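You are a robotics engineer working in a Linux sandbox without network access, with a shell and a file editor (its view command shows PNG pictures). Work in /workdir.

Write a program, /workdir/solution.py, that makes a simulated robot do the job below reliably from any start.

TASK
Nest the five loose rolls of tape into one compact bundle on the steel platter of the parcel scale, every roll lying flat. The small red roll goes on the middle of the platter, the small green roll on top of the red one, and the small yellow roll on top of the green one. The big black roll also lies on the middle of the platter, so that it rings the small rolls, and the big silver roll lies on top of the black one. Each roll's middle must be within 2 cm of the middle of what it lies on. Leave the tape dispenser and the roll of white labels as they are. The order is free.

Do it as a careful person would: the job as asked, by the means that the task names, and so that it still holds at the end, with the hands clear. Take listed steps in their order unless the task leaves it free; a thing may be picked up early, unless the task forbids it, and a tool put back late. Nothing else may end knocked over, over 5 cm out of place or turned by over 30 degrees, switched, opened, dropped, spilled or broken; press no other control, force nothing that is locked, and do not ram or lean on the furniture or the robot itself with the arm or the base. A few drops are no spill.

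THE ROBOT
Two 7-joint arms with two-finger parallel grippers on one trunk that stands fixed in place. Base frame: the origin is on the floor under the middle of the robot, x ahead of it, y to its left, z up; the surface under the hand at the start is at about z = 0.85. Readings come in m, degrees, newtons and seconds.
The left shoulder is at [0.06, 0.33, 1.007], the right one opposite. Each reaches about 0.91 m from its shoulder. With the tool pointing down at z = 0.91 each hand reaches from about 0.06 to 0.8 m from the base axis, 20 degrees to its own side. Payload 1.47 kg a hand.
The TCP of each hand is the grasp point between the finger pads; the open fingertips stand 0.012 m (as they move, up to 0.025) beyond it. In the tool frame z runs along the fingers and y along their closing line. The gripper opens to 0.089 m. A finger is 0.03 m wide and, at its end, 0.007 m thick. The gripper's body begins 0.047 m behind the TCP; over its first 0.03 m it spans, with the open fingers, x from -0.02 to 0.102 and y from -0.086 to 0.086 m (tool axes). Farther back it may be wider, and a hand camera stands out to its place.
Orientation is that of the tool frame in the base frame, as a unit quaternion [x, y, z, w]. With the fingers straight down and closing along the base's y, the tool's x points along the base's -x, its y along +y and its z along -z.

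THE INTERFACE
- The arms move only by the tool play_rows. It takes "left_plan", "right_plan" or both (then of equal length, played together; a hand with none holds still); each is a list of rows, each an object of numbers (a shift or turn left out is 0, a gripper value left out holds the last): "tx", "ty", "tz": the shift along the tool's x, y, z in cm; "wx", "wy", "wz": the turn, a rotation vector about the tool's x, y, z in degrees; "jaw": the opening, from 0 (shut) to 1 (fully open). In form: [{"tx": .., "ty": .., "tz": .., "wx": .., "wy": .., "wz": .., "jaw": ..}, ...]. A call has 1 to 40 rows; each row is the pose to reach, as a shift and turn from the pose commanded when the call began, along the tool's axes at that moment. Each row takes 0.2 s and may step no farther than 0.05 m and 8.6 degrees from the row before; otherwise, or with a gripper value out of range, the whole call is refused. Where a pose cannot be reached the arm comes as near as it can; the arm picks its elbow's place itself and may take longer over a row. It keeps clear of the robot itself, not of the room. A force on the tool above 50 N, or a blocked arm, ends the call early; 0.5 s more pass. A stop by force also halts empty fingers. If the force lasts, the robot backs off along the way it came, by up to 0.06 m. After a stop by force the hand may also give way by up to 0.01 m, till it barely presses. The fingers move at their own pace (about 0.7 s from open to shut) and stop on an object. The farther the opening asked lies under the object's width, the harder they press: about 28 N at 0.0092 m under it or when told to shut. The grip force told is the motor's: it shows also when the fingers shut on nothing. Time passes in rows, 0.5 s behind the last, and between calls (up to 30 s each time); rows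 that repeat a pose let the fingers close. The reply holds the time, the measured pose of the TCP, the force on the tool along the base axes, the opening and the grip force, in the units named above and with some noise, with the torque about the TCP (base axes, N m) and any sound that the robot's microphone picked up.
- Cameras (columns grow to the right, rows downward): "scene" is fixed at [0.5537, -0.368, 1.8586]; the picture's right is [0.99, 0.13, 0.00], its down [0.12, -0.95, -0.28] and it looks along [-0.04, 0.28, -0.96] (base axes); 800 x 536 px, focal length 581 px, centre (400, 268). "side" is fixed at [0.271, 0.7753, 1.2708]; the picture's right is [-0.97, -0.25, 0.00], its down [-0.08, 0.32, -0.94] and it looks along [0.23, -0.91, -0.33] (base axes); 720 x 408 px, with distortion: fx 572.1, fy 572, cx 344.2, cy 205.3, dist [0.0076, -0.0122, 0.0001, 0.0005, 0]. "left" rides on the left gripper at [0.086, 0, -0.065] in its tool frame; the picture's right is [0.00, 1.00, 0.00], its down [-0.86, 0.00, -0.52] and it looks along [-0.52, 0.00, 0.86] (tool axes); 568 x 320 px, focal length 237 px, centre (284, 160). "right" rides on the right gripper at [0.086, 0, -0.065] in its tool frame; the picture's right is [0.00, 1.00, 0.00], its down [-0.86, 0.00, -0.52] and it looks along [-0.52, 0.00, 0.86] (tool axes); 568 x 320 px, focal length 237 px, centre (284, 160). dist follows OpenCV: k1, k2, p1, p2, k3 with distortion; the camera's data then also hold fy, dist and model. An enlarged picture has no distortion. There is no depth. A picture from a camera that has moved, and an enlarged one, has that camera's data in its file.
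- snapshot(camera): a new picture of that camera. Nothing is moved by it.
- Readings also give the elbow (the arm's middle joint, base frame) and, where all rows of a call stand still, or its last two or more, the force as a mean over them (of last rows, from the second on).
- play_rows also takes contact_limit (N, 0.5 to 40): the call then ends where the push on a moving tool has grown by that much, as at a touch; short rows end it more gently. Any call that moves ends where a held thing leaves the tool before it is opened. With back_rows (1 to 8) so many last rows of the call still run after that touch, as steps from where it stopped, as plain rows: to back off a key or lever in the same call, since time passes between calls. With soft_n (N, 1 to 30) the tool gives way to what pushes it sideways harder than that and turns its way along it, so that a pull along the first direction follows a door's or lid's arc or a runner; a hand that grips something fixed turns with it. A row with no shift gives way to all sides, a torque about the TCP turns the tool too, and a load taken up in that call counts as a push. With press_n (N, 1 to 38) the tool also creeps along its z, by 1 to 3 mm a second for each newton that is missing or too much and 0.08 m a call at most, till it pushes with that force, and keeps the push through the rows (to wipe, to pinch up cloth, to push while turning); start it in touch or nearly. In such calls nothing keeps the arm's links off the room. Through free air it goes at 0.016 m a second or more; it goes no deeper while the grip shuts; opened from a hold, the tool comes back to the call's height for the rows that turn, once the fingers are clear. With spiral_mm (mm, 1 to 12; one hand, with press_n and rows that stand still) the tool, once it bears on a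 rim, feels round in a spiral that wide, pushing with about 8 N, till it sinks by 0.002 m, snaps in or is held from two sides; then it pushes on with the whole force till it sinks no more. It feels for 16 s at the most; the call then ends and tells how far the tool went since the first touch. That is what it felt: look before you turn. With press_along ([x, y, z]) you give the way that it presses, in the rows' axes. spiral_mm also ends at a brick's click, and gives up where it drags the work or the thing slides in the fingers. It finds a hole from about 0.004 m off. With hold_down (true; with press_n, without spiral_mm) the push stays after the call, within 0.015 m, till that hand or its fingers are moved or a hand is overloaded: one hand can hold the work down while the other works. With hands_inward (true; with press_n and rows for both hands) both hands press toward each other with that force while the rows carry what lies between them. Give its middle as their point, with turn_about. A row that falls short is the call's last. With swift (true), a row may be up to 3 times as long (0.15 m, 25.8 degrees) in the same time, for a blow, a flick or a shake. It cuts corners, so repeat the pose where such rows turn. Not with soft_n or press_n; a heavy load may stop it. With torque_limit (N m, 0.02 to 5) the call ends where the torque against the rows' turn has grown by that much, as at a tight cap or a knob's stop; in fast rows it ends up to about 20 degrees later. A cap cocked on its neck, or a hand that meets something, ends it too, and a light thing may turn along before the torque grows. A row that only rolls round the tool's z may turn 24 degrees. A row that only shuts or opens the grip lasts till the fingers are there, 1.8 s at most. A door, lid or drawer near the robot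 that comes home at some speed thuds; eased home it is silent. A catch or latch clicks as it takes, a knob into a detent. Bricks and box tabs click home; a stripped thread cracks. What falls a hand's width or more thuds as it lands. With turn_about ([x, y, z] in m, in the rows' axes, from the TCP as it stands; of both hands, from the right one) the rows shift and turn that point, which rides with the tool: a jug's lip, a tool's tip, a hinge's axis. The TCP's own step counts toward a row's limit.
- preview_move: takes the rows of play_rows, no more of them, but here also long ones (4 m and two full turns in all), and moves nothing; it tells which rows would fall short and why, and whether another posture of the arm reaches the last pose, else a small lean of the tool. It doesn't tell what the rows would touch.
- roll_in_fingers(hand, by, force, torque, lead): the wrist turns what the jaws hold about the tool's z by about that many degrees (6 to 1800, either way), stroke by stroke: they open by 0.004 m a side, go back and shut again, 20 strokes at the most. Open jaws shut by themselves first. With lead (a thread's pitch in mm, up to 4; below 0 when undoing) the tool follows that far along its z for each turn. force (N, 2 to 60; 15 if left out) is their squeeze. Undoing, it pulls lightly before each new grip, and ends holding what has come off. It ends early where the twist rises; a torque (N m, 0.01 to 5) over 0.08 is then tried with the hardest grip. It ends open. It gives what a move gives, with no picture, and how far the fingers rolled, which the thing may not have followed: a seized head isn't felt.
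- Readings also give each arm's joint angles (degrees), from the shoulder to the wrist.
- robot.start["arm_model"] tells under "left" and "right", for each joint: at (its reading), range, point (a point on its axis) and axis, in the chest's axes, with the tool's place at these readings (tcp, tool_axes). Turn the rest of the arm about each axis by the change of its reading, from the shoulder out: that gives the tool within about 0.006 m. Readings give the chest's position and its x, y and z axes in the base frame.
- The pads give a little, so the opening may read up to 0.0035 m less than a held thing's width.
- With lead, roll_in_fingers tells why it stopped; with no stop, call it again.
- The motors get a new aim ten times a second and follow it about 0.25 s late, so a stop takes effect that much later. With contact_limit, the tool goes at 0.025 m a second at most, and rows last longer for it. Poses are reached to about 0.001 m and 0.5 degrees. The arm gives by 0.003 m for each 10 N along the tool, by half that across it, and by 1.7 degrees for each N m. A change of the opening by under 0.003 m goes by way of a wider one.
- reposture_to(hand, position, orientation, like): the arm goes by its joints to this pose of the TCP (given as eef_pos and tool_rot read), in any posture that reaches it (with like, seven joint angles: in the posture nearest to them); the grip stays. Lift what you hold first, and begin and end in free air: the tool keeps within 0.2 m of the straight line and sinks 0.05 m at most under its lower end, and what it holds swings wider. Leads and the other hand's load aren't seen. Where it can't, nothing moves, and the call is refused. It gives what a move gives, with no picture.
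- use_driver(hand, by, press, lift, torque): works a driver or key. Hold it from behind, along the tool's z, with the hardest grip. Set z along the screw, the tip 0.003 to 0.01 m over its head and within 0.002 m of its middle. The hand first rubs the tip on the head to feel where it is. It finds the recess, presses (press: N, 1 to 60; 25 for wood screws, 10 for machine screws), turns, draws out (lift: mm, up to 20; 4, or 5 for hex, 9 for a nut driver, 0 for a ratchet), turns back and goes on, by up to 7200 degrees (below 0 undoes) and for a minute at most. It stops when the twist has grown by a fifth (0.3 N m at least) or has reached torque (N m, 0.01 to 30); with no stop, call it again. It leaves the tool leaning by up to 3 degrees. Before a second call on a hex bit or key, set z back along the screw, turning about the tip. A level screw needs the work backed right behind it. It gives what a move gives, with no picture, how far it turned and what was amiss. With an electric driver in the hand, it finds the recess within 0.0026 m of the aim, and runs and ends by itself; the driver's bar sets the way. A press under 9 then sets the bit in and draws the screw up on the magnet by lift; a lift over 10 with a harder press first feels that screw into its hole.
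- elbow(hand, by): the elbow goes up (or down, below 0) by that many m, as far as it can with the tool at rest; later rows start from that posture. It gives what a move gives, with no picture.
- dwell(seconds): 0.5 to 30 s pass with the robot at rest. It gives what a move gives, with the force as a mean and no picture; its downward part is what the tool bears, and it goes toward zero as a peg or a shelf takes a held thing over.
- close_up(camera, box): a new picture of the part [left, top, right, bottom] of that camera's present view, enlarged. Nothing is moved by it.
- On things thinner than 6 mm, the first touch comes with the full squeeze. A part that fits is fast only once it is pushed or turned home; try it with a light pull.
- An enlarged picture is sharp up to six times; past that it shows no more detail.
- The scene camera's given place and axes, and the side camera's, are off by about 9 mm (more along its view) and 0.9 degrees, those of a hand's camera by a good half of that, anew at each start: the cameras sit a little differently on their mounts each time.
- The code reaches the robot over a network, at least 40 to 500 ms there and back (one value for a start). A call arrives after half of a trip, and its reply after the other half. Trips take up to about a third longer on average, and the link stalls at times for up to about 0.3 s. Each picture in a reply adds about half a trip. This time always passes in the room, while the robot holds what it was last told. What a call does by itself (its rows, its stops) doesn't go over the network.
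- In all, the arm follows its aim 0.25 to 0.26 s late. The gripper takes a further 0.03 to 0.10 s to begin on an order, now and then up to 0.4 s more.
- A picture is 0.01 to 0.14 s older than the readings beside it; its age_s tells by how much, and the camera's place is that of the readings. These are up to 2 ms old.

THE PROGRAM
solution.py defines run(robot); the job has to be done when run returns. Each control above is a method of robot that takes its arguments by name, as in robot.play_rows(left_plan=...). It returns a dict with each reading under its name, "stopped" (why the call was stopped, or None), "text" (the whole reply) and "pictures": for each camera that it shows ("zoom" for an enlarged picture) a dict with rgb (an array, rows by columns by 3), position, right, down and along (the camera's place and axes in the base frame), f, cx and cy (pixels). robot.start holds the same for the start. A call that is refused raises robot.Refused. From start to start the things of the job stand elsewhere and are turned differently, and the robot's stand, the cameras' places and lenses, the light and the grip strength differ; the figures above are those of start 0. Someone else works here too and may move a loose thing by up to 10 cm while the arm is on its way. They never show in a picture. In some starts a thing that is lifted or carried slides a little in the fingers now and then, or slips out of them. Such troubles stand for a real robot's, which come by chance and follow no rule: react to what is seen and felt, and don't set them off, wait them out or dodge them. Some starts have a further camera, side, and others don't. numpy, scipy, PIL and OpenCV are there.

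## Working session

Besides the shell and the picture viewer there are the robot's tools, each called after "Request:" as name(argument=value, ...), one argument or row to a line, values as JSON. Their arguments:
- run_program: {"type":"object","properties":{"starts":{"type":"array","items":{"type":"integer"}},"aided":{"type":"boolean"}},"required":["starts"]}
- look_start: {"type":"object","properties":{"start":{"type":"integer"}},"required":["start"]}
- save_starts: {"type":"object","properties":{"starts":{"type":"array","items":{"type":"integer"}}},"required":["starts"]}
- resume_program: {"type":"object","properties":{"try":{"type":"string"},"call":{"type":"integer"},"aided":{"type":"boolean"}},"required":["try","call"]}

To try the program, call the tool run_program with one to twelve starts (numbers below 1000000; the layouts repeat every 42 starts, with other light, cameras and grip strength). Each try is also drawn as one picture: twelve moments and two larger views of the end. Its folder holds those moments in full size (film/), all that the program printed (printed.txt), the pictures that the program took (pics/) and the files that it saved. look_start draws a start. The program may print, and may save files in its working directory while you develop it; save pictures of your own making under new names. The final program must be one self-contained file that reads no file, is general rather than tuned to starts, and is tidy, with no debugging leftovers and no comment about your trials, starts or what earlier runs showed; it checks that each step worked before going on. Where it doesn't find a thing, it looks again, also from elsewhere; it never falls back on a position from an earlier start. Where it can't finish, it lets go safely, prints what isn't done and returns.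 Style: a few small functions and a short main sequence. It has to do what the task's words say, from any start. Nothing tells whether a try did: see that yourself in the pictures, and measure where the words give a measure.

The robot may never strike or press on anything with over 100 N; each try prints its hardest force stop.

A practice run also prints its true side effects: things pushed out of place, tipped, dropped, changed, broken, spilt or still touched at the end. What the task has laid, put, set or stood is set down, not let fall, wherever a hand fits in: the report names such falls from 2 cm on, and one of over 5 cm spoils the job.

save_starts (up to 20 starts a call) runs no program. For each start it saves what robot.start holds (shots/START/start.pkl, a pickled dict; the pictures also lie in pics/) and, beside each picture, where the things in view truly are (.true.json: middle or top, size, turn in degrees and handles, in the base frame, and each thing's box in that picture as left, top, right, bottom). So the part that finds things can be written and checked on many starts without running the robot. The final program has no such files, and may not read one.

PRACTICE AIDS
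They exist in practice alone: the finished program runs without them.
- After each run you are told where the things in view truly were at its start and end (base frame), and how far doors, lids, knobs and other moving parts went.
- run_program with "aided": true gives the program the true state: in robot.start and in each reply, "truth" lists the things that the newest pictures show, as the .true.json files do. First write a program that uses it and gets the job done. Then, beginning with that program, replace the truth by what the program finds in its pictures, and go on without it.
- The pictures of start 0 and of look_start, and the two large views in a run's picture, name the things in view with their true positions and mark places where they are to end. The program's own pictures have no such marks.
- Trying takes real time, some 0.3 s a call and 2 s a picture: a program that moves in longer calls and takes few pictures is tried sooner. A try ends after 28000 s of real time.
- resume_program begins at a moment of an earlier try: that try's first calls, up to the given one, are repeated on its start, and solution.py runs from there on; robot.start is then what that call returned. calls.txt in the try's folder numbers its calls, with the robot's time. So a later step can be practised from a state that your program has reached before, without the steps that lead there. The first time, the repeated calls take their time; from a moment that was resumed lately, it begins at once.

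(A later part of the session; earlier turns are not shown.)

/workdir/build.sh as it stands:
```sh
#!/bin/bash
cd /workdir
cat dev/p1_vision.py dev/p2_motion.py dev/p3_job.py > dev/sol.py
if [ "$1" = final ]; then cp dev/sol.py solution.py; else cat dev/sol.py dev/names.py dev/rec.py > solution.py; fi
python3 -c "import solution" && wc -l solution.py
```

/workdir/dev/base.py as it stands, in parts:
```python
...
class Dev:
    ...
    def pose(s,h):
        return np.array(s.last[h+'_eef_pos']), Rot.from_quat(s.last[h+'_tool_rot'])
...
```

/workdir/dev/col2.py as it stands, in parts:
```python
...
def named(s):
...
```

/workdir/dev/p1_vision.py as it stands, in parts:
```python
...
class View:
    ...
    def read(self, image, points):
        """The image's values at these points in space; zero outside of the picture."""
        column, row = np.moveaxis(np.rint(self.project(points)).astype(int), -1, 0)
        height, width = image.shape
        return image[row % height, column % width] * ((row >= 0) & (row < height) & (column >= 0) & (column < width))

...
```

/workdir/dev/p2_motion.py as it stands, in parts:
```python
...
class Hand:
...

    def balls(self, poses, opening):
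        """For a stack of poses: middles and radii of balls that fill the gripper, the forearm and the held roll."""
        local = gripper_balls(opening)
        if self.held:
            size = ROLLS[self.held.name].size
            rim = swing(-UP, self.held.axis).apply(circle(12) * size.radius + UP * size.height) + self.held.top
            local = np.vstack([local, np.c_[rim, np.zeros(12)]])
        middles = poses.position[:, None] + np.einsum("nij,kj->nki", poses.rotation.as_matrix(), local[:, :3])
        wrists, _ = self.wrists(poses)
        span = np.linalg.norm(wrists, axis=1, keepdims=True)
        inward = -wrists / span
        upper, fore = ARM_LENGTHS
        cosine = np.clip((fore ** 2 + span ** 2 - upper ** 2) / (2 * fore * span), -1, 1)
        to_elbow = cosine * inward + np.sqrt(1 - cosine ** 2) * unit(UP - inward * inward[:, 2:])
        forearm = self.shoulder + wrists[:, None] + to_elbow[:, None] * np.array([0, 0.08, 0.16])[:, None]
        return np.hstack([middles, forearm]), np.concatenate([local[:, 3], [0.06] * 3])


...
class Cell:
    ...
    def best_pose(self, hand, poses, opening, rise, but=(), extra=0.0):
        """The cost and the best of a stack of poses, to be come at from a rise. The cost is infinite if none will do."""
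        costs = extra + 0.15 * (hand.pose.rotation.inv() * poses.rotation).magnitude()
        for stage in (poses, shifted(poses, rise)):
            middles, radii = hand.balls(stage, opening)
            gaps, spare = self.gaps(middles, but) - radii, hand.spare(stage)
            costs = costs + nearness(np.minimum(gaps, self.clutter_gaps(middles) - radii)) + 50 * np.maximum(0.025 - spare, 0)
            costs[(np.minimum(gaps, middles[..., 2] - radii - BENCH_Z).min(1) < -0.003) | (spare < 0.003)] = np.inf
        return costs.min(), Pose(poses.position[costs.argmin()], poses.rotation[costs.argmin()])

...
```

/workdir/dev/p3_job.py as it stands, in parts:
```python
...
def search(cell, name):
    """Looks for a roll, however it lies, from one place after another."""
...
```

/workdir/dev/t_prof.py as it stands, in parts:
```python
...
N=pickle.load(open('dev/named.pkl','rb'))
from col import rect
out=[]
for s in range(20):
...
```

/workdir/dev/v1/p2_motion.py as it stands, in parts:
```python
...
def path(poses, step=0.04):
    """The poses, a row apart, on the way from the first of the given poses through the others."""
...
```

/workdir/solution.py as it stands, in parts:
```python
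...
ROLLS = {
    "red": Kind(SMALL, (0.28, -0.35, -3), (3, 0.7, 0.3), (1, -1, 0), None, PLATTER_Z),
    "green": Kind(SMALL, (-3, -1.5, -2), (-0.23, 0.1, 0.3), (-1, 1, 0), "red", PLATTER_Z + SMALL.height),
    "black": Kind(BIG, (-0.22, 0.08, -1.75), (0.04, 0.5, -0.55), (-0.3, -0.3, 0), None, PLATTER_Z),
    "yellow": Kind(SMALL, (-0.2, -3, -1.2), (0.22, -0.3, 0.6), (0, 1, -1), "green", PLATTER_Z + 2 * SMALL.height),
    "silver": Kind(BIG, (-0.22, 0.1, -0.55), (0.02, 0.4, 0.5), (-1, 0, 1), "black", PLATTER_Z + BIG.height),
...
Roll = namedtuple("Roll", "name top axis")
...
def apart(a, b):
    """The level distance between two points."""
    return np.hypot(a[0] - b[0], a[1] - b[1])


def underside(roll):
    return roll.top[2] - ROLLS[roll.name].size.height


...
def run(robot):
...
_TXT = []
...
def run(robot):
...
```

```bash
cd /workdir; cat > dev/mock.py <<'EOF'
"""kinematic mock: vision replaced by truth; checks planning and step limits"""
import sys, pickle, time, importlib, numpy as np
sys.path.insert(0,'/workdir')
from scipy.spatial.transform import Rotation as Rot
import solution as S
NAMED=pickle.load(open('/workdir/dev/named.pkl','rb'))
class Refused(Exception): pass
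class Mock:
    offline=True; Refused=Refused
    def __init__(s,n):
        s.start=pickle.load(open(f'/workdir/shots/{n}/start.pkl','rb')); s.t=0
        s.pose={h:(np.array(s.start[h+'_eef_pos']),Rot.from_quat(s.start[h+'_tool_rot'])) for h in('left','right')}
        s.w={'left':.089,'right':.089}; s.held={}
        s.platter=np.array(NAMED[n]['platter'])
        s.rolls={k:S.Roll(k,np.r_[NAMED[n][k][:2],.85+S.ROLLS[k].size.height],S.UP) for k in S.ORDER}
        s.minlow=[]
    def reply(s,stopped=None):
        r={'t':s.t,'stopped':stopped,'text':''}
        for h,(p,R) in s.pose.items():
            r.update({h+'_eef_pos':p.tolist(),h+'_tool_rot':R.as_quat().tolist(),h+'_width':round(s.w[h],4),h+'_ft_force':[0,0,0],h+'_joint angles':[0],h+'_elbow':[0,0,0]})
        return r
    def reposture_to(s,hand,position,orientation,like):
        s.pose[hand]=(np.array(position),Rot.from_quat(orientation)); s.t+=3; return s.reply()
    def snapshot(s,camera):
        pic=dict(s.start['pictures'][camera]); s.t+=.2
        if camera in s.pose:
            p,R=s.pose[camera]; pic['position']=p+R.apply([.086,0,-.065])
        return {'pictures':{camera:pic}}
    def support(s,r):
        z=.908 if abs(r.top[:2]-s.platter[:2]).max()<.15 else .85
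        for o in s.rolls.values():
            if o.name!=r.name and S.ROLLS[o.name].size is S.ROLLS[r.name].size and S.apart(o.top,r.top)<.03: z=max(z,o.top[2])
        return z
    def play_rows(s,left_plan=None,right_plan=None,contact_limit=None):
        h='left' if left_plan else 'right'; rows=left_plan or right_plan
        if not 1<=len(rows)<=40: raise Refused('rows')
        p0,R0=s.pose[h]; s.t+=.8
        for row in rows:
            p=p0+R0.apply([row.get(k,0)/100 for k in('tx','ty','tz')]); R=R0*Rot.from_rotvec([row.get(k,0) for k in('wx','wy','wz')],degrees=True)
            q,Q=s.pose[h]
            if np.linalg.norm(p-q)>.05 or np.degrees((Q.inv()*R).magnitude())>8.6 or not np.isfinite(p).all(): raise Refused('step')
            s.t+=max(.2,np.linalg.norm(p-q)/.025 if contact_limit else 0)
            if 'jaw' in row:
                assert 0<=row['jaw']<=1
                s.w[h]=row['jaw']*.089
                if row['jaw']==0:
                    r=min(s.rolls.values(),key=lambda r:np.linalg.norm(r.top-p)); s.w[h]=.061 if S.ROLLS[r.name].size is S.SMALL else .021
                    s.held[h]=(r.name,R.inv().apply(r.top-p),R.inv().apply(r.axis))
                elif h in s.held:
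                    r=s.rolls[s.held.pop(h)[0]]; z=s.support(r); s.minlow.append((r.name,round((S.underside(r)-z)*1000,1)))
                    s.rolls[r.name]=r._replace(top=np.r_[r.top[:2],z+S.ROLLS[r.name].size.height],axis=S.UP)
            s.pose[h]=(p,R)
            if h in s.held:
                n,t,a=s.held[h]; r=S.Roll(n,p+R.apply(t),R.apply(a)); d=s.support(r)-S.underside(r)
                s.rolls[n]=r
                if d>1e-4:
                    s.pose[h]=(p+d*S.UP,R); s.rolls[n]=r._replace(top=r.top+d*S.UP)
                    if not contact_limit: print('CRASH',n,d)
                    return s.reply('x: touch')
        return s.reply()
def go(n):
    m=Mock(n)
    def find_roll(view,name,tops,axes=None):
        r=m.rolls[name]
        return r if len(tops) and np.linalg.norm(tops-r.top,axis=1).min()<.012 else None
    S.find_roll=find_roll; S.fit_roll=lambda v,r:(r,0)
    S.fit_platter=lambda views,place:(np.r_[m.platter[:2],0],np.zeros(6),1)
    S.at_height=lambda view,roll,z: roll._replace(top=np.r_[roll.top[:2],z])
    S._TXT.clear(); t0=time.time(); S.run(m)
    print(n,'time',round(time.time()-t0,1),m.minlow)
    for l in S._TXT:
        if '< next_move' in l: print('   ',l.strip()[:130])
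import os; os.chdir('/tmp')
for n in sys.argv[1:]: go(int(n))
EOF
OMP_NUM_THREADS=1 python3 dev/mock.py 0 1 2>&1 | cut -c1-200
```

```text
there is no free place for the black roll
there is no free place for the black roll
there is no free place for the black roll
there is no free place for the black roll
there is no free place for the black roll
there is no free place for the black roll
there is no free place for the black roll
there is no free place for the black roll
there is no free place for the black roll
there is no free place for the black roll
there is no free place for the black roll
there is no free place for the black roll
there is no free place for the black roll
there is no free place for the black roll
there is no free place for the black roll
there is no free place for the black roll
there is no free place for the black roll
there is no free place for the black roll
there is no free place for the black roll
there is no free place for the black roll
there is no free place for the black roll
there is no free place for the black roll
there is no free place for the black roll
there is no free place for the black roll
Not done. Not in place: black, yellow, silver
sim 374.8412320728158 cpu 88.1
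0 time 84.2 [('red', np.float64(0.0)), ('green', np.float64(0.0)), ('black', np.float64(0.0)), ('black', np.float64(0.0)), ('black', np.float64(0.0)), ('black', np.float64(0.0)), ('black', np.float64(
    20.2 < next_move  = (red, True, right, P([0.4034, -0.256, 0.8791] lean 12 yaw -0)) cpu 0.0
    40.9 < next_move  = (green, True, right, P([0.5778, -0.0726, 0.8791] lean 12 yaw 100)) cpu 0.0
    63.7 < next_move  = (black, False, right, P([0.8487, 0.0088, 0.9055] lean 50 yaw 30)) cpu 0.7
    90.0 < next_move  = (black, False, right, P([0.8487, 0.0088, 0.9055] lean 50 yaw 30)) cpu 0.3
    116.3 < next_move  = (black, False, right, P([0.8487, 0.0088, 0.9055] lean 50 yaw 30)) cpu 0.1
    142.5 < next_move  = (black, False, right, P([0.8487, 0.0088, 0.9055] lean 50 yaw 30)) cpu 0.1
    168.8 < next_move  = (black, False, right, P([0.8487, 0.0088, 0.9055] lean 50 yaw 30)) cpu 0.2
    195.0 < next_move  = (black, False, right, P([0.8487, 0.0088, 0.9055] lean 50 yaw 30)) cpu 0.2
    221.3 < next_move  = (black, False, right, P([0.8487, 0.0088, 0.9055] lean 50 yaw 30)) cpu 0.2
    247.6 < next_move  = (black, False, right, P([0.8487, 0.0088, 0.9055] lean 50 yaw 30)) cpu 0.2
    273.8 < next_move  = (black, False, right, P([0.8487, 0.0088, 0.9055] lean 50 yaw 30)) cpu 0.7
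    300.1 < next_move  = (black, False, right, P([0.8487, 0.0088, 0.9055] lean 50 yaw 30)) cpu 0.3
    326.3 < next_move  = (black, False, right, P([0.8487, 0.0088, 0.9055] lean 50 yaw 30)) cpu 0.3
    352.6 < next_move  = (black, False, right, P([0.8487, 0.0088, 0.9055] lean 50 yaw 30)) cpu 0.4
All five rolls are nested on the platter.
sim 295.83660482297006 cpu 93.1
1 time 5.1 [('red', np.float64(0.0)), ('green', np.float64(0.0)), ('green', np.float64(0.0)), ('black', np.float64(0.0)), ('black', np.float64(4.0)), ('yellow', np.float64(0.0)), ('yellow', np.float64
    22.0 < next_move  = (red, True, right, P([0.4584, 0.19, 0.8791] lean 12 yaw -0)) cpu 0.0
    47.3 < next_move  = (green, False, left, P([0.7814, 0.1588, 0.8791] lean 12 yaw -10)) cpu 0.1
    75.9 < next_move  = (green, True, right, P([0.5913, 0.0695, 0.8791] lean 12 yaw -20)) cpu 0.0
    107.0 < next_move  = (black, False, left, P([0.9004, 0.2977, 0.9065] lean 42 yaw -0)) cpu 0.2
    137.6 < next_move  = (black, True, right, P([0.57, 0.0539, 0.9099] lean 0 yaw 0)) cpu 0.0
    170.8 < next_move  = (yellow, False, left, P([0.5104, 0.292, 0.8791] lean 12 yaw -0)) cpu 0.1
    195.3 < next_move  = (yellow, True, right, P([0.5014, 0.17, 0.8791] lean 12 yaw -0)) cpu 0.0
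    225.8 < next_move  = (silver, False, left, P([0.7657, 0.5076, 0.9067] lean 22 yaw -0)) cpu 0.2
    254.9 < next_move  = (silver, True, right, P([0.52, 0.1039, 0.9029] lean 0 yaw 0)) cpu 0.0
```

```bash
cd /workdir; python3 - <<'EOF'
s=open('dev/p2_motion.py').read()
s=s.replace('''    def balls(self, poses, opening):''','''    def balls(self, poses, opening, but=()):''')
s=s.replace('''        if self.held:
            size = ROLLS''','''        if self.held and self.held.name not in but:
            size = ROLLS''')
s=s.replace("hand.balls(stage, opening)","hand.balls(stage, opening, but)")
open('dev/p2_motion.py','w').write(s)
s=open('dev/mock.py').read()
s=s.replace("s.minlow.append((r.name,round((S.underside(r)-z)*1000,1)))","s.minlow.append('%s %.0f'%(r.name[0],(S.underside(r)-z)*1000))")
s=s.replace("""    for l in S._TXT:
        if '< next_move' in l: print('   ',l.strip()[:130])""","""    import re
    print('   ',' | '.join(' '.join(re.search(r'\\((\\w+), (\\w)\\w+, (\\w)\\w+, .*lean (\\d+) yaw (-?\\d+)',l).groups()) for l in S._TXT if '< next_move' in l))""")
open('dev/mock.py','w').write(s)
EOF
./build.sh; (OMP_NUM_THREADS=1 python3 dev/mock.py 0 1 2 3 4 5 6 7 8 9 > /tmp/a.txt 2>&1 &  OMP_NUM_THREADS=1 python3 dev/mock.py 10 11 12 13 14 15 16 17 18 19 > /tmp/b.txt 2>&1; wait); cat /tmp/a.txt /tmp/b.txt | uniq -c | grep -v "All five\|cpu" | cut -c1-260
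```

```text
1098 solution.py
      1 0 time 17.2 ['r 0', 'g 0', 'b 0', 'b 4', 'y 5', 's 0', 's -0']
      1     red T r 12 -0 | green T r 12 100 | black F r 50 30 | black T r 0 30 | yellow T r 12 30 | silver F l 0 0 | silver T r 0 0
      1 1 time 11.3 ['r 0', 'g 0', 'g 0', 'b 0', 'b 4', 'y 0', 'y 5', 's 0', 's -0']
      1     red T r 12 -0 | green F l 12 -10 | green T r 12 -20 | black F l 42 -0 | black T r 0 0 | yellow F l 12 -0 | yellow T r 12 -0 | silver F l 22 -0 | silver T r 0 0
      1 2 time 3.0 ['r 0', 'g 0', 'b 4', 'y 5', 's 0', 's -0']
      1     red T r 12 -0 | green T r 12 -0 | black T r 0 50 | yellow T r 12 40 | silver F l 0 -10 | silver T r 0 0
      1 3 time 4.1 ['r 0', 'g 0', 'b 0', 'b 4', 'y 0', 'y 5', 's 0', 's -0']
      1     red T r 12 -0 | green T r 12 -0 | black F l 22 -0 | black T r 0 0 | yellow F l 12 -0 | yellow T r 12 -0 | silver F l 22 -0 | silver T r 0 0
      1 4 time 5.1 ['r 0', 'g 0', 'b 0', 'b 4', 'y 0', 'y 5', 's 0', 's -0']
      1     red T r 12 -0 | green T r 12 -0 | black F l 32 -0 | black T r 0 0 | yellow F l 12 -0 | yellow T r 12 -0 | silver F l 42 -20 | silver T r 0 0
      1 5 time 3.6 ['r 0', 'g 0', 'b 0', 'b 4', 'y 5', 's 0', 's -0']
      1     red T r 12 -0 | green T r 12 -20 | black F r 32 30 | black T r 0 30 | yellow T r 12 -20 | silver F l 0 0 | silver T r 0 0
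      1 6 time 12.8 ['r 0', 'g 0', 'b 0', 'b 4', 'y 5', 's 0', 's -0']
      1     red T r 12 50 | green T r 12 50 | black F l 0 0 | black T r 0 0 | yellow T r 12 -0 | silver F l 0 -40 | silver T r 0 0
      1 7 time 12.2 ['r 0', 'g 0', 'b 0', 'b 4', 'y 5', 's 0', 's -0']
      1     red T r 12 -0 | green T r 12 -0 | black F r 22 -0 | black T r 0 10 | yellow T r 12 10 | silver F l 0 0 | silver T r 0 0
      1 8 time 13.2 ['r 0', 'g 0', 'b 0', 'b 4', 'y 5', 's 0', 's -0']
      1     red T r 12 -0 | green T r 12 40 | black F l 0 0 | black T r 0 0 | yellow T r 12 -0 | silver F l 0 0 | silver T r 0 0
      1 9 time 7.7 ['r 0', 'g 0', 'b 0', 'b 4', 'y 5', 's 0', 's -0']
      1     red T r 12 -90 | green T r 12 -60 | black F l 0 70 | black T r 0 0 | yellow T r 12 -0 | silver F l 32 -0 | silver T r 0 0
      1 10 time 13.6 ['r 0', 'g 0', 'b 0', 'b 4', 'y 0', 'y 5', 's 0', 's -0']
      1     red T r 12 -0 | green T r 12 30 | black F l 22 -0 | black T r 0 0 | yellow F l 12 -10 | yellow T r 12 -0 | silver F l 0 0 | silver T r 0 0
      1 11 time 12.0 ['r 0', 'g 0', 'b 0', 'b 4', 'y 5', 's 0', 's -0']
      1     red T r 12 70 | green T r 12 80 | black F l 0 80 | black T r 0 0 | yellow T r 12 -0 | silver F l 0 0 | silver T r 0 0
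      1 12 time 4.2 ['r 0', 'g 0', 'g 0', 'b 0', 'b 4', 'y 5', 's 0', 's -0']
      1     red T r 12 -0 | green F l 12 -0 | green T r 12 -0 | black F l 32 -0 | black T r 0 0 | yellow T r 12 -20 | silver F l 22 -0 | silver T r 0 0
      1 13 time 3.5 ['r 0', 'g 0', 'b 0', 'b 4', 'y 5', 's 0', 's -0']
      1     red T r 12 -0 | green T r 12 90 | black F l 0 40 | black T r 0 0 | yellow T r 12 80 | silver F l 0 0 | silver T r 0 0
      1 14 time 4.3 ['r 0', 'g 0', 'g 0', 'b 4', 'y 0', 'y 5', 's 0', 's -0']
      1     red T r 12 60 | green F l 12 -0 | green T r 12 -0 | black T r 0 -60 | yellow F l 12 -0 | yellow T r 12 -0 | silver F l 0 0 | silver T r 0 0
      1 15 time 4.8 ['r 0', 'r 0', 'g 0', 'b 0', 'b 4', 'y 0', 'y 5', 's 0', 's -0']
      1     red F l 12 -60 | red T r 12 -0 | green T r 12 -0 | black F l 22 -0 | black T r 0 0 | yellow F l 12 -20 | yellow T r 12 -0 | silver F l 0 -50 | silver T r 0 0
      1 16 time 6.3 ['r 0', 'r 0', 'g 0', 'b 0', 'b 4', 'y 5', 's 0', 's -0']
      1     red F l 32 -30 | red T r 12 -10 | green T r 12 -0 | black F l 22 -0 | black T r 0 0 | yellow T r 12 90 | silver F l 0 0 | silver T r 0 0
      1 17 time 11.4 ['r 0', 'g 0', 'b 0', 'b 4', 'y 5', 's 0', 's -0']
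      1     red T r 12 -0 | green T r 12 -10 | black F l 0 0 | black T r 0 0 | yellow T r 12 -0 | silver F l 0 0 | silver T r 0 0
      1 18 time 12.8 ['r 0', 'g 0', 'b 0', 'b 4', 'y 5', 's 0', 's -0']
      1     red T r 12 -0 | green T r 12 -0 | black F l 57 -0 | black T r 0 0 | yellow T r 12 90 | silver F l 22 -0 | silver T r 0 0
      1 19 time 10.4 ['r 0', 'g 0', 'b 4', 'y 5', 's 0', 's -0']
      1     red T r 12 -0 | green T r 12 -0 | black T r 0 0 | yellow T r 12 -0 | silver F l 0 0 | silver T r 0 0
```

Request:
run_program(
  starts=[0,1,3,4,5,9,12,14,15,16,18,19],
  aided=true,
)

```text
start 0: the program ran to its end; ended at 817 s after 453 calls; force stops 0; side effects: duct tape tipped; picture: runs/006_start0/film.png
truly, at the start (base frame, m): insulating tape middle [0.402, -0.256, 0.859], turned 118.0 degrees; parcel scale platter top [0.61, -0.27, 0.908], turned -90.0 degrees; insulating tape middle [0.578, -0.074, 0.859], turned -50.0 degrees; duct tape middle [0.877, -0.026, 0.874], turned 142.0 degrees; insulating tape middle [0.375, 0.035, 0.859], turned 48.0 degrees; duct tape middle [0.726, 0.259, 0.874], turned 130.0 degrees; parcel scale pan middle [0.61, -0.27, 0.904], slid to -0.0 (shut -0.002, open 0.012); tape dispenser middle [0.41, 0.4, 0.886], turned -80.0 degrees; parcel scale power switch middle [0.767, -0.2, 1.025], turned to 90.0 degrees (shut 0.0, open 90.0)
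truly, at the end (base frame, m): insulating tape middle [0.609, -0.271, 0.917], turned 118.0 degrees; parcel scale platter top [0.61, -0.27, 0.908], turned -90.0 degrees; insulating tape middle [0.611, -0.272, 0.936], turned -45.0 degrees; duct tape middle [0.61, -0.271, 0.932], turned 145.0 degrees; insulating tape middle [0.609, -0.012, 0.859], turned 76.0 degrees; duct tape middle [0.469, -0.044, 0.908], turned -178.0 degrees; drive hub middle [0.39, 0.55, 0.869], turned 90.0 degrees; tape dispenser middle [0.41, 0.4, 0.886], turned -80.0 degrees
truly, parts that move: parcel scale pan slides from -2 (shut) to 12 (open) mm: -0 at the start, -0 to 0.5 on the way, 0.2 at the end; parcel scale power switch turns from 0 (shut) to 90 (open) degrees: 90 at the start, 90 to 90 on the way, 90 at the end; parcel scale tare button slides from 0 (shut) to 4 (open) mm: -0 at the start, -0 to -0 on the way, -0 at the end; packing bench middle drawer slides from 0 (shut) to 382 (open) mm: 0 at the start, 0 to 0 on the way, 0 at the end; label printer print button slides from 0 (shut) to 4 (open) mm: -0 at the start, -0 to -0 on the way, -0 at the end
the silver roll left the fingers
the bundle is not complete
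the bundle is not complete
the bundle is not complete
the silver roll left the fingers
the silver roll left the fingers
the silver roll is not where it was
the red roll is not where it was
the red roll was not found
the red roll was not found
the red roll was not found
the red roll was not found
Not done. Not in place: red, green, black, yellow, silver
sim 816.9 cpu 175.8

start 1: the program ran to its end; ended at 310 s after 203 calls; force stops 0; side effects: none; picture: runs/006_start1/film.png
truly, at the start (base frame, m): insulating tape middle [0.457, 0.19, 0.859], turned -145.0 degrees; parcel scale platter top [0.71, -0.17, 0.908], turned -90.0 degrees; insulating tape middle [0.78, 0.159, 0.859], turned 72.0 degrees; duct tape middle [0.908, 0.253, 0.874], turned 14.0 degrees; insulating tape middle [0.509, 0.292, 0.859], turned 48.0 degrees; duct tape middle [0.771, 0.553, 0.874], turned 8.0 degrees; tape dispenser middle [0.51, 0.5, 0.886], turned -80.0 degrees; drive hub middle [0.49, 0.65, 0.869], turned 90.0 degrees; parcel scale pan middle [0.71, -0.17, 0.904], slid to -0.0 (shut -0.002, open 0.012)
truly, at the end (base frame, m): insulating tape middle [0.71, -0.171, 0.917], turned -145.0 degrees; parcel scale platter top [0.71, -0.17, 0.908], turned -90.0 degrees; insulating tape middle [0.709, -0.171, 0.936], turned 70.0 degrees; duct tape middle [0.709, -0.17, 0.932], turned -15.0 degrees; insulating tape middle [0.71, -0.172, 0.955], turned 45.0 degrees; duct tape middle [0.71, -0.171, 0.98], turned -37.0 degrees; tape dispenser middle [0.51, 0.5, 0.886], turned -80.0 degrees; drive hub middle [0.49, 0.65, 0.869], turned 90.0 degrees; water strainer middle [0.48, 0.78, 0.882], turned 90.0 degrees
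truly, parts that move: parcel scale pan slides from -2 (shut) to 12 (open) mm: -0 at the start, -0 to 0.4 on the way, 0.4 at the end; parcel scale power switch turns from 0 (shut) to 90 (open) degrees: 90 at the start, 90 to 90 on the way, 90 at the end; parcel scale tare button slides from 0 (shut) to 4 (open) mm: -0 at the start, -0 to -0 on the way, -0 at the end; packing bench top drawer slides from 0 (shut) to 382 (open) mm: 0 at the start, 0 to 0 on the way, 0 at the end; packing bench middle drawer slides from 0 (shut) to 382 (open) mm: 0 at the start, 0 to 0 on the way, 0 at the end; label printer print button slides from 0 (shut) to 4 (open) mm: -0 at the start, -0 to -0 on the way, -0 at the end; label printer label dial turns from 0 (shut) to 120 (open) degrees: 0 at the start, 0 to 0 on the way, 0 at the end; label printer lid turns from 0 (shut) to 88 (open) degrees: -0 at the start, -0 to -0 on the way, -0 at the end
All five rolls are nested on the platter.
sim 310.1 cpu 16.5

start 3: the program ran to its end; ended at 1037 s after 459 calls; force stops 0; side effects: none; picture: runs/006_start3/film.png
truly, at the start (base frame, m): insulating tape middle [0.461, -0.075, 0.859], turned 125.0 degrees; parcel scale platter top [0.66, -0.22, 0.908], turned -90.0 degrees; insulating tape middle [0.494, 0.096, 0.859], turned 123.0 degrees; duct tape middle [0.8, 0.179, 0.874], turned -60.0 degrees; insulating tape middle [0.605, 0.355, 0.859], turned -131.0 degrees; duct tape middle [0.796, 0.358, 0.874], turned -114.0 degrees; tape dispenser middle [0.46, 0.45, 0.886], turned -80.0 degrees; parcel scale pan middle [0.66, -0.22, 0.904], slid to -0.0 (shut -0.002, open 0.012); drive hub middle [0.44, 0.6, 0.869], turned 90.0 degrees
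truly, at the end (base frame, m): insulating tape middle [0.66, -0.222, 0.917], turned 126.0 degrees; parcel scale platter top [0.66, -0.22, 0.908], turned -90.0 degrees; insulating tape middle [0.661, -0.221, 0.936], turned 123.0 degrees; duct tape middle [0.661, -0.222, 0.932], turned -64.0 degrees; insulating tape middle [0.45, 0.0, 0.859], turned -115.0 degrees; duct tape middle [0.611, -0.021, 0.902], turned -116.0 degrees; tape dispenser middle [0.46, 0.45, 0.886], turned -80.0 degrees; drive hub middle [0.44, 0.6, 0.869], turned 90.0 degrees; water strainer middle [0.43, 0.73, 0.882], turned 90.0 degrees
truly, parts that move: parcel scale pan slides from -2 (shut) to 12 (open) mm: -0 at the start, -0 to 0.4 on the way, 0.3 at the end; parcel scale power switch turns from 0 (shut) to 90 (open) degrees: 90 at the start, 90 to 90 on the way, 90 at the end; parcel scale tare button slides from 0 (shut) to 4 (open) mm: -0 at the start, -0 to -0 on the way, -0 at the end; packing bench top drawer slides from 0 (shut) to 382 (open) mm: 0 at the start, 0 to 0 on the way, 0 at the end; label printer print button slides from 0 (shut) to 4 (open) mm: -0 at the start, -0 to -0 on the way, -0 at the end; label printer label dial turns from 0 (shut) to 120 (open) degrees: 0 at the start, 0 to 0 on the way, 0 at the end; label printer lid turns from 0 (shut) to 88 (open) degrees: -0 at the start, -0 to -0 on the way, -0 at the end
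the black roll left the fingers
the bundle is not complete
the silver roll left the fingers
the red roll is not where it was
the red roll was not found
the red roll was not found
the red roll was not found
the red roll was not found
the red roll was not found
the red roll was not found
the red roll was not found
the red roll was not found
Not done. Not in place: red, green, black, yellow, silver
sim 1036.4 cpu 132.5

start 4: the program ran to its end; ended at 442 s after 273 calls; force stops 0; side effects: none; picture: runs/006_start4/film.png
truly, at the start (base frame, m): insulating tape middle [0.618, 0.088, 0.859], turned 62.0 degrees; parcel scale platter top [0.71, -0.17, 0.908], turned -90.0 degrees; insulating tape middle [0.443, 0.198, 0.859], turned 12.0 degrees; duct tape middle [0.825, 0.043, 0.874], turned 4.0 degrees; insulating tape middle [0.659, 0.346, 0.859], turned 90.0 degrees; duct tape middle [0.918, 0.302, 0.874], turned 159.0 degrees; parcel scale pan middle [0.71, -0.17, 0.904], slid to -0.0 (shut -0.002, open 0.012); tape dispenser middle [0.51, 0.5, 0.886], turned -80.0 degrees
truly, at the end (base frame, m): insulating tape middle [0.71, -0.172, 0.917], turned 64.0 degrees; parcel scale platter top [0.71, -0.17, 0.908], turned -90.0 degrees; insulating tape middle [0.709, -0.172, 0.936], turned 12.0 degrees; duct tape middle [0.708, -0.173, 0.932], turned -30.0 degrees; insulating tape middle [0.708, -0.173, 0.955], turned 89.0 degrees; duct tape middle [0.708, -0.174, 0.98], turned 124.0 degrees; tape dispenser middle [0.51, 0.5, 0.886], turned -80.0 degrees; drive hub middle [0.49, 0.65, 0.869], turned 90.0 degrees; water strainer middle [0.48, 0.78, 0.882], turned 90.0 degrees
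truly, parts that move: parcel scale pan slides from -2 (shut) to 12 (open) mm: -0 at the start, -0 to 0.4 on the way, 0.4 at the end; parcel scale power switch turns from 0 (shut) to 90 (open) degrees: 90 at the start, 90 to 90 on the way, 90 at the end; parcel scale tare button slides from 0 (shut) to 4 (open) mm: -0 at the start, -0 to -0 on the way, -0 at the end; packing bench top drawer slides from 0 (shut) to 382 (open) mm: 0 at the start, 0 to 0 on the way, 0 at the end; packing bench middle drawer slides from 0 (shut) to 382 (open) mm: 0 at the start, 0 to 0 on the way, 0 at the end; label printer print button slides from 0 (shut) to 4 (open) mm: -0 at the start, -0 to -0 on the way, -0 at the end; label printer label dial turns from 0 (shut) to 120 (open) degrees: 0 at the start, 0 to 0 on the way, 0 at the end
the bundle is not complete
the bundle is not complete
the bundle is not complete
All five rolls are nested on the platter.
sim 442.4 cpu 40.5

start 5: the program ran to its end; ended at 1332 s after 787 calls; force stops 0; side effects: none; picture: runs/006_start5/film.png
truly, at the start (base frame, m): insulating tape middle [0.435, -0.181, 0.859], turned -178.0 degrees; parcel scale platter top [0.71, -0.27, 0.908], turned -90.0 degrees; insulating tape middle [0.541, -0.042, 0.859], turned 60.0 degrees; duct tape middle [0.834, -0.045, 0.874], turned 173.0 degrees; insulating tape middle [0.438, -0.011, 0.859], turned 110.0 degrees; duct tape middle [0.635, 0.236, 0.874], turned -164.0 degrees; parcel scale pan middle [0.71, -0.27, 0.904], slid to -0.0 (shut -0.002, open 0.012)
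truly, at the end (base frame, m): insulating tape middle [0.704, -0.282, 0.917], turned -170.0 degrees; parcel scale platter top [0.71, -0.27, 0.908], turned -90.0 degrees; insulating tape middle [0.711, -0.273, 0.936], turned 60.0 degrees; duct tape middle [0.457, 0.116, 0.874], turned 162.0 degrees; insulating tape middle [0.49, -0.061, 0.859], turned 119.0 degrees; duct tape middle [0.632, 0.0, 0.874], turned 92.0 degrees; drive hub middle [0.49, 0.55, 0.869], turned 90.0 degrees; tape dispenser middle [0.51, 0.4, 0.886], turned -80.0 degrees; water strainer middle [0.48, 0.68, 0.882], turned 90.0 degrees
truly, parts that move: parcel scale pan slides from -2 (shut) to 12 (open) mm: -0 at the start, -0 to 0.4 on the way, 0 at the end; parcel scale power switch turns from 0 (shut) to 90 (open) degrees: 90 at the start, 90 to 90 on the way, 90 at the end; parcel scale tare button slides from 0 (shut) to 4 (open) mm: -0 at the start, -0 to -0 on the way, -0 at the end; packing bench top drawer slides from 0 (shut) to 382 (open) mm: 0 at the start, 0 to 0 on the way, 0 at the end; packing bench middle drawer slides from 0 (shut) to 382 (open) mm: 0 at the start, 0 to 0 on the way, 0 at the end; label printer print button slides from 0 (shut) to 4 (open) mm: -0 at the start, -0 to -0 on the way, -0 at the end
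the black roll left the fingers
the bundle is not complete
the bundle is not complete
the silver roll left the fingers
the bundle is not complete
the bundle is not complete
the silver roll left the fingers
the bundle is not complete
the green roll is no longer in place
the yellow roll left the fingers
the green roll is no longer in place
the green roll is no longer in place
the black roll left the fingers
Not done. Not in place: black, yellow, silver
sim 1332.1 cpu 82.9

start 9: the program ran to its end; ended at 1442 s after 505 calls; force stops 0; side effects: none; picture: runs/006_start9/film.png
truly, at the start (base frame, m): insulating tape middle [0.663, -0.084, 0.859], turned 26.0 degrees; parcel scale platter top [0.66, -0.27, 0.908], turned -90.0 degrees; insulating tape middle [0.39, 0.171, 0.859], turned 164.0 degrees; duct tape middle [0.764, 0.155, 0.874], turned -26.0 degrees; insulating tape middle [0.55, 0.055, 0.859], turned 69.0 degrees; duct tape middle [0.86, 0.381, 0.874], turned 55.0 degrees; tape dispenser middle [0.46, 0.4, 0.886], turned -80.0 degrees; carton middle [0.56, -0.85, 0.915], turned -87.0 degrees; drive hub middle [0.44, 0.55, 0.869], turned 90.0 degrees
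truly, at the end (base frame, m): parcel scale platter top [0.66, -0.27, 0.908], turned -90.0 degrees; insulating tape middle [0.658, -0.268, 0.936], turned 164.0 degrees; duct tape middle [0.658, -0.269, 0.932], turned -42.0 degrees; insulating tape middle [0.657, -0.268, 0.955], turned 72.0 degrees; duct tape middle [0.657, -0.268, 0.98], turned 89.0 degrees; drive hub middle [0.44, 0.55, 0.869], turned 90.0 degrees; tape dispenser middle [0.46, 0.4, 0.886], turned -80.0 degrees
truly, parts that move: parcel scale pan slides from -2 (shut) to 12 (open) mm: -0 at the start, -0 to 0.4 on the way, 0.4 at the end; parcel scale power switch turns from 0 (shut) to 90 (open) degrees: 90 at the start, 90 to 90 on the way, 90 at the end; parcel scale tare button slides from 0 (shut) to 4 (open) mm: -0 at the start, -0 to -0 on the way, -0 at the end; packing bench top drawer slides from 0 (shut) to 382 (open) mm: 0 at the start, 0 to 0 on the way, 0 at the end; packing bench middle drawer slides from 0 (shut) to 382 (open) mm: 0 at the start, 0 to 0 on the way, 0 at the end; label printer print button slides from 0 (shut) to 4 (open) mm: -0 at the start, -0 to -0 on the way, -0 at the end; label printer lid turns from 0 (shut) to 88 (open) degrees: -0 at the start, -0 to -0 on the way, -0 at the end; label printer label dial turns from 0 (shut) to 120 (open) degrees: 0 at the start, 0 to 0 on the way, 0 at the end
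the bundle is not complete
the bundle is not complete
the bundle is not complete
the black roll was not found
the black roll was not found
the black roll was not found
the black roll was not found
the black roll was not found
the black roll was not found
the black roll was not found
the black roll was not found
the black roll was not found
Not done. Not in place: black, yellow, silver
sim 1441.7 cpu 687.1

start 12: the program ran to its end; ended at 313 s after 184 calls; force stops 0; side effects: none; picture: runs/006_start12/film.png
truly, at the start (base frame, m): insulating tape middle [0.514, -0.162, 0.859], turned -98.0 degrees; parcel scale platter top [0.71, -0.22, 0.908], turned -90.0 degrees; insulating tape middle [0.659, 0.167, 0.859], turned -21.0 degrees; duct tape middle [0.816, 0.042, 0.874], turned -146.0 degrees; insulating tape middle [0.45, 0.198, 0.859], turned -166.0 degrees; duct tape middle [0.823, 0.322, 0.874], turned -153.0 degrees; parcel scale pan middle [0.71, -0.22, 0.904], slid to -0.0 (shut -0.002, open 0.012); tape dispenser middle [0.51, 0.45, 0.886], turned -80.0 degrees
truly, at the end (base frame, m): insulating tape middle [0.71, -0.222, 0.917], turned -99.0 degrees; parcel scale platter top [0.71, -0.22, 0.908], turned -90.0 degrees; insulating tape middle [0.709, -0.221, 0.936], turned -17.0 degrees; duct tape middle [0.71, -0.223, 0.932], turned -133.0 degrees; insulating tape middle [0.709, -0.22, 0.955], turned -166.0 degrees; duct tape middle [0.71, -0.222, 0.98], turned -150.0 degrees; tape dispenser middle [0.51, 0.45, 0.886], turned -80.0 degrees; drive hub middle [0.49, 0.6, 0.869], turned 90.0 degrees
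truly, parts that move: parcel scale pan slides from -2 (shut) to 12 (open) mm: -0 at the start, -0 to 0.4 on the way, 0.4 at the end; parcel scale power switch turns from 0 (shut) to 90 (open) degrees: 90 at the start, 90 to 90 on the way, 90 at the end; parcel scale tare button slides from 0 (shut) to 4 (open) mm: -0 at the start, -0 to -0 on the way, -0 at the end; packing bench top drawer slides from 0 (shut) to 382 (open) mm: 0 at the start, 0 to 0 on the way, 0 at the end; packing bench middle drawer slides from 0 (shut) to 382 (open) mm: 0 at the start, 0 to 0 on the way, 0 at the end
All five rolls are nested on the platter.
sim 313.2 cpu 15.4

start 14: the program ran to its end; ended at 775 s after 458 calls; force stops 0; side effects: none; picture: runs/006_start14/film.png
truly, at the start (base frame, m): insulating tape middle [0.388, 0.333, 0.859], turned 161.0 degrees; parcel scale platter top [0.66, -0.17, 0.908], turned -90.0 degrees; insulating tape middle [0.49, 0.315, 0.859], turned 19.0 degrees; duct tape middle [0.677, 0.068, 0.874], turned -173.0 degrees; insulating tape middle [0.62, 0.239, 0.859], turned -34.0 degrees; duct tape middle [0.7, 0.446, 0.874], turned -167.0 degrees; parcel scale pan middle [0.66, -0.17, 0.904], slid to -0.0 (shut -0.002, open 0.012); parcel scale power switch middle [0.817, -0.1, 1.025], turned to 90.0 degrees (shut 0.0, open 90.0); tape dispenser middle [0.46, 0.5, 0.886], turned -80.0 degrees; parcel scale tare button middle [0.822, -0.245, 1.025], slid to -0.0 (shut 0.0, open 0.004)
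truly, at the end (base frame, m): insulating tape middle [0.659, -0.17, 0.917], turned 165.0 degrees; parcel scale platter top [0.66, -0.17, 0.908], turned -90.0 degrees; insulating tape middle [0.659, -0.172, 0.936], turned 5.0 degrees; duct tape middle [0.66, -0.17, 0.932], turned -125.0 degrees; insulating tape middle [0.44, 0.04, 0.859], turned -38.0 degrees; duct tape middle [0.576, 0.075, 0.874], turned -165.0 degrees; tape dispenser middle [0.46, 0.5, 0.886], turned -80.0 degrees; drive hub middle [0.44, 0.65, 0.869], turned 90.0 degrees; carton middle [0.56, -0.75, 0.915], turned -87.0 degrees
truly, parts that move: parcel scale pan slides from -2 (shut) to 12 (open) mm: -0 at the start, -0 to 0.4 on the way, 0.2 at the end; parcel scale power switch turns from 0 (shut) to 90 (open) degrees: 90 at the start, 90 to 90 on the way, 90 at the end; parcel scale tare button slides from 0 (shut) to 4 (open) mm: -0 at the start, -0 to -0 on the way, -0 at the end; packing bench top drawer slides from 0 (shut) to 382 (open) mm: 0 at the start, 0 to 0 on the way, 0 at the end; packing bench middle drawer slides from 0 (shut) to 382 (open) mm: 0 at the start, 0 to 0 on the way, 0 at the end; label printer print button slides from 0 (shut) to 4 (open) mm: -0 at the start, -0 to -0 on the way, -0 at the end; label printer lid turns from 0 (shut) to 88 (open) degrees: -0 at the start, -0 to -0 on the way, -0 at the end
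the green roll left the fingers
the bundle is not complete
the yellow roll left the fingers
the silver roll left the fingers
the silver roll left the fingers
the red roll is not where it was
the red roll was not found
the red roll was not found
the red roll was not found
the red roll was not found
the red roll was not found
the red roll was not found
Not done. Not in place: red, green, black, yellow, silver
sim 774.6 cpu 117.9

start 15: the program ran to its end; ended at 277 s after 203 calls; force stops 0; side effects: none; picture: runs/006_start15/film.png
truly, at the start (base frame, m): insulating tape middle [0.406, 0.347, 0.859], turned -11.0 degrees; parcel scale platter top [0.66, -0.17, 0.908], turned -90.0 degrees; insulating tape middle [0.443, 0.26, 0.859], turned -176.0 degrees; duct tape middle [0.798, 0.053, 0.874], turned -65.0 degrees; insulating tape middle [0.526, 0.362, 0.859], turned -16.0 degrees; duct tape middle [0.751, 0.53, 0.874], turned 28.0 degrees; tape dispenser middle [0.46, 0.5, 0.886], turned -80.0 degrees; parcel scale pan middle [0.66, -0.17, 0.904], slid to -0.0 (shut -0.002, open 0.012); drive hub middle [0.44, 0.65, 0.869], turned 90.0 degrees
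truly, at the end (base frame, m): insulating tape middle [0.659, -0.173, 0.917], turned -15.0 degrees; parcel scale platter top [0.66, -0.17, 0.908], turned -90.0 degrees; insulating tape middle [0.66, -0.174, 0.936], turned -175.0 degrees; duct tape middle [0.659, -0.175, 0.932], turned -66.0 degrees; insulating tape middle [0.659, -0.175, 0.955], turned -15.0 degrees; duct tape middle [0.659, -0.177, 0.98], turned 28.0 degrees; tape dispenser middle [0.46, 0.5, 0.886], turned -80.0 degrees; drive hub middle [0.44, 0.65, 0.869], turned 90.0 degrees; water strainer middle [0.43, 0.78, 0.882], turned 90.0 degrees; carton middle [0.56, -0.75, 0.915], turned -87.0 degrees
truly, parts that move: parcel scale pan slides from -2 (shut) to 12 (open) mm: -0 at the start, -0 to 0.4 on the way, 0.4 at the end; parcel scale power switch turns from 0 (shut) to 90 (open) degrees: 90 at the start, 90 to 90 on the way, 90 at the end; parcel scale tare button slides from 0 (shut) to 4 (open) mm: -0 at the start, -0 to -0 on the way, -0 at the end; packing bench top drawer slides from 0 (shut) to 382 (open) mm: 0 at the start, 0 to 0 on the way, 0 at the end; label printer print button slides from 0 (shut) to 4 (open) mm: -0 at the start, -0 to -0 on the way, -0 at the end; label printer label dial turns from 0 (shut) to 120 (open) degrees: 0 at the start, 0 to 0 on the way, 0 at the end; label printer lid turns from 0 (shut) to 88 (open) degrees: -0 at the start, -0 to -0 on the way, -0 at the end; label printer power switch turns from 0 (shut) to 90 (open) degrees: 90 at the start, 90 to 90 on the way, 90 at the end
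All five rolls are nested on the platter.
sim 276.9 cpu 17.2

start 16: the program ran to its end; ended at 757 s after 555 calls; force stops 0; side effects: none; picture: runs/006_start16/film.png
truly, at the start (base frame, m): insulating tape middle [0.323, -0.365, 0.859], turned -159.0 degrees; parcel scale platter top [0.51, -0.27, 0.908], turned -90.0 degrees; insulating tape middle [0.349, 0.186, 0.859], turned 129.0 degrees; duct tape middle [0.755, 0.071, 0.874], turned -154.0 degrees; insulating tape middle [0.242, -0.052, 0.859], turned -17.0 degrees; duct tape middle [0.558, 0.294, 0.874], turned 71.0 degrees; parcel scale pan middle [0.51, -0.27, 0.904], slid to -0.0 (shut -0.002, open 0.012); parcel scale power switch middle [0.667, -0.2, 1.025], turned to 90.0 degrees (shut 0.0, open 90.0); tape dispenser middle [0.31, 0.4, 0.886], turned -80.0 degrees; parcel scale tare button middle [0.672, -0.345, 1.025], slid to -0.0 (shut 0.0, open 0.004)
truly, at the end (base frame, m): insulating tape middle [0.509, -0.272, 0.917], turned -162.0 degrees; parcel scale platter top [0.51, -0.27, 0.908], turned -90.0 degrees; insulating tape middle [0.51, -0.273, 0.936], turned 130.0 degrees; duct tape middle [0.51, -0.272, 0.932], turned -154.0 degrees; insulating tape middle [0.511, -0.273, 0.955], turned -15.0 degrees; duct tape middle [0.511, -0.274, 0.98], turned 88.0 degrees; drive hub middle [0.29, 0.55, 0.869], turned 90.0 degrees; tape dispenser middle [0.31, 0.4, 0.886], turned -80.0 degrees; water strainer middle [0.28, 0.68, 0.882], turned 90.0 degrees; label printer print button middle [0.524, 0.628, 0.922], slid to -0.0 (shut 0.0, open 0.004); label printer label dial middle [0.519, 0.7, 0.922], turned to 0.0 degrees (shut 0.0, open 120.0); parcel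 scale pan middle [0.51, -0.27, 0.904], slid to 0.0004 (shut -0.002, open 0.012); label printer power switch middle [0.519, 0.772, 0.922], turned to 90.0 degrees (shut 0.0, open 90.0); carton middle [0.41, -0.85, 0.915], turned -87.0 degrees
truly, parts that move: parcel scale pan slides from -2 (shut) to 12 (open) mm: -0 at the start, -0 to 0.4 on the way, 0.4 at the end; parcel scale power switch turns from 0 (shut) to 90 (open) degrees: 90 at the start, 90 to 90 on the way, 90 at the end; parcel scale tare button slides from 0 (shut) to 4 (open) mm: -0 at the start, -0 to -0 on the way, -0 at the end; label printer print button slides from 0 (shut) to 4 (open) mm: -0 at the start, -0 to -0 on the way, -0 at the end; label printer label dial turns from 0 (shut) to 120 (open) degrees: 0 at the start, 0 to 0 on the way, 0 at the end; label printer power switch turns from 0 (shut) to 90 (open) degrees: 90 at the start, 90 to 90 on the way, 90 at the end; packing bench top drawer slides from 0 (shut) to 382 (open) mm: 0 at the start, 0 to 0 on the way, 0 at the end; packing bench middle drawer slides from 0 (shut) to 382 (open) mm: 0 at the start, 0 to 0 on the way, 0 at the end
the green roll left the fingers
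the green roll left the fingers
the bundle is not complete
the bundle is not complete
the silver roll left the fingers
the right hand was stopped on its way
the bundle is not complete
the bundle is not complete
the bundle is not complete
the bundle is not complete
the bundle is not complete
the yellow roll left the fingers
the bundle is not complete
Not done. Not in place: yellow, silver
sim 756.6 cpu 68.6

start 18: the program ran to its end; ended at 312 s after 181 calls; force stops 0; side effects: none; picture: runs/006_start18/film.png
truly, at the start (base frame, m): insulating tape middle [0.567, 0.14, 0.859], turned 57.0 degrees; parcel scale platter top [0.66, -0.22, 0.908], turned -90.0 degrees; insulating tape middle [0.395, 0.031, 0.859], turned -101.0 degrees; duct tape middle [0.884, -0.003, 0.874], turned 171.0 degrees; insulating tape middle [0.567, -0.025, 0.859], turned 39.0 degrees; duct tape middle [0.806, 0.369, 0.874], turned 47.0 degrees; tape dispenser middle [0.46, 0.45, 0.886], turned -80.0 degrees; parcel scale pan middle [0.66, -0.22, 0.904], slid to -0.0 (shut -0.002, open 0.012)
truly, at the end (base frame, m): insulating tape middle [0.659, -0.222, 0.917], turned 57.0 degrees; parcel scale platter top [0.66, -0.22, 0.908], turned -90.0 degrees; insulating tape middle [0.658, -0.222, 0.936], turned -102.0 degrees; duct tape middle [0.659, -0.223, 0.932], turned 178.0 degrees; insulating tape middle [0.663, -0.223, 0.955], turned 41.0 degrees; duct tape middle [0.66, -0.224, 0.98], turned 42.0 degrees; tape dispenser middle [0.46, 0.45, 0.886], turned -80.0 degrees; drive hub middle [0.44, 0.6, 0.869], turned 90.0 degrees; water strainer middle [0.43, 0.73, 0.882], turned 90.0 degrees
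truly, parts that move: parcel scale pan slides from -2 (shut) to 12 (open) mm: -0 at the start, -0 to 0.4 on the way, 0.4 at the end; parcel scale power switch turns from 0 (shut) to 90 (open) degrees: 90 at the start, 90 to 90 on the way, 90 at the end; parcel scale tare button slides from 0 (shut) to 4 (open) mm: -0 at the start, -0 to -0 on the way, -0 at the end; packing bench top drawer slides from 0 (shut) to 382 (open) mm: 0 at the start, 0 to 0 on the way, 0 at the end; packing bench middle drawer slides from 0 (shut) to 382 (open) mm: 0 at the start, 0 to 0 on the way, 0 at the end; label printer print button slides from 0 (shut) to 4 (open) mm: -0 at the start, -0 to -0 on the way, -0 at the end; label printer lid turns from 0 (shut) to 88 (open) degrees: -0 at the start, -0 to -0 on the way, -0 at the end; label printer label dial turns from 0 (shut) to 120 (open) degrees: 0 at the start, 0 to 0 on the way, 0 at the end
the bundle is not complete
All five rolls are nested on the platter.
sim 312.3 cpu 16.7

start 19: the program ran to its end; ended at 188 s after 130 calls; force stops 0; side effects: none; picture: runs/006_start19/film.png
truly, at the start (base frame, m): insulating tape middle [0.441, -0.073, 0.859], turned -48.0 degrees; parcel scale platter top [0.66, -0.27, 0.908], turned -90.0 degrees; insulating tape middle [0.713, -0.02, 0.859], turned -33.0 degrees; duct tape middle [0.58, -0.064, 0.874], turned -165.0 degrees; insulating tape middle [0.527, 0.171, 0.859], turned 31.0 degrees; duct tape middle [0.605, 0.312, 0.874], turned -96.0 degrees; tape dispenser middle [0.46, 0.4, 0.886], turned -80.0 degrees; parcel scale pan middle [0.66, -0.27, 0.904], slid to -0.0 (shut -0.002, open 0.012)
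truly, at the end (base frame, m): insulating tape middle [0.661, -0.27, 0.917], turned -47.0 degrees; parcel scale platter top [0.66, -0.27, 0.908], turned -90.0 degrees; insulating tape middle [0.662, -0.269, 0.936], turned -33.0 degrees; duct tape middle [0.663, -0.27, 0.932], turned -165.0 degrees; insulating tape middle [0.662, -0.269, 0.955], turned 31.0 degrees; duct tape middle [0.663, -0.27, 0.98], turned -94.0 degrees; drive hub middle [0.44, 0.55, 0.869], turned 90.0 degrees; tape dispenser middle [0.46, 0.4, 0.886], turned -80.0 degrees; water strainer middle [0.43, 0.68, 0.882], turned 90.0 degrees
truly, parts that move: parcel scale pan slides from -2 (shut) to 12 (open) mm: -0 at the start, -0 to 0.4 on the way, 0.4 at the end; parcel scale power switch turns from 0 (shut) to 90 (open) degrees: 90 at the start, 90 to 90 on the way, 90 at the end; parcel scale tare button slides from 0 (shut) to 4 (open) mm: -0 at the start, -0 to -0 on the way, -0 at the end; packing bench top drawer slides from 0 (shut) to 382 (open) mm: 0 at the start, 0 to 0 on the way, 0 at the end; packing bench middle drawer slides from 0 (shut) to 382 (open) mm: 0 at the start, 0 to 0 on the way, 0 at the end; label printer print button slides from 0 (shut) to 4 (open) mm: -0 at the start, -0 to -0 on the way, -0 at the end; label printer label dial turns from 0 (shut) to 120 (open) degrees: 0 at the start, 0 to 0 on the way, 0 at the end
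All five rolls are nested on the platter.
sim 187.6 cpu 10.4
```

```bash
cd /workdir; ls -la --time-style=full-iso runs/006*/log.txt | cut -c30-
```

```text
61 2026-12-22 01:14:12.134974019 +0000 runs/006_start0/log.txt
86 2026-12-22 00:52:30.689051936 +0000 runs/006_start1/log.txt
56 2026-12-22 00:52:13.953128954 +0000 runs/006_start12/log.txt
84 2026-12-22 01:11:36.608106325 +0000 runs/006_start14/log.txt
24 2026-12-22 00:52:15.707780970 +0000 runs/006_start15/log.txt
96 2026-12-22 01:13:25.792316418 +0000 runs/006_start16/log.txt
92 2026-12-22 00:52:25.638139634 +0000 runs/006_start18/log.txt
36 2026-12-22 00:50:06.432181090 +0000 runs/006_start19/log.txt
44 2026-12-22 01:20:06.221347057 +0000 runs/006_start3/log.txt
89 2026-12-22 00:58:37.785662177 +0000 runs/006_start4/log.txt
21 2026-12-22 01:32:30.308351772 +0000 runs/006_start5/log.txt
50 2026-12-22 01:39:30.976314926 +0000 runs/006_start9/log.txt
```

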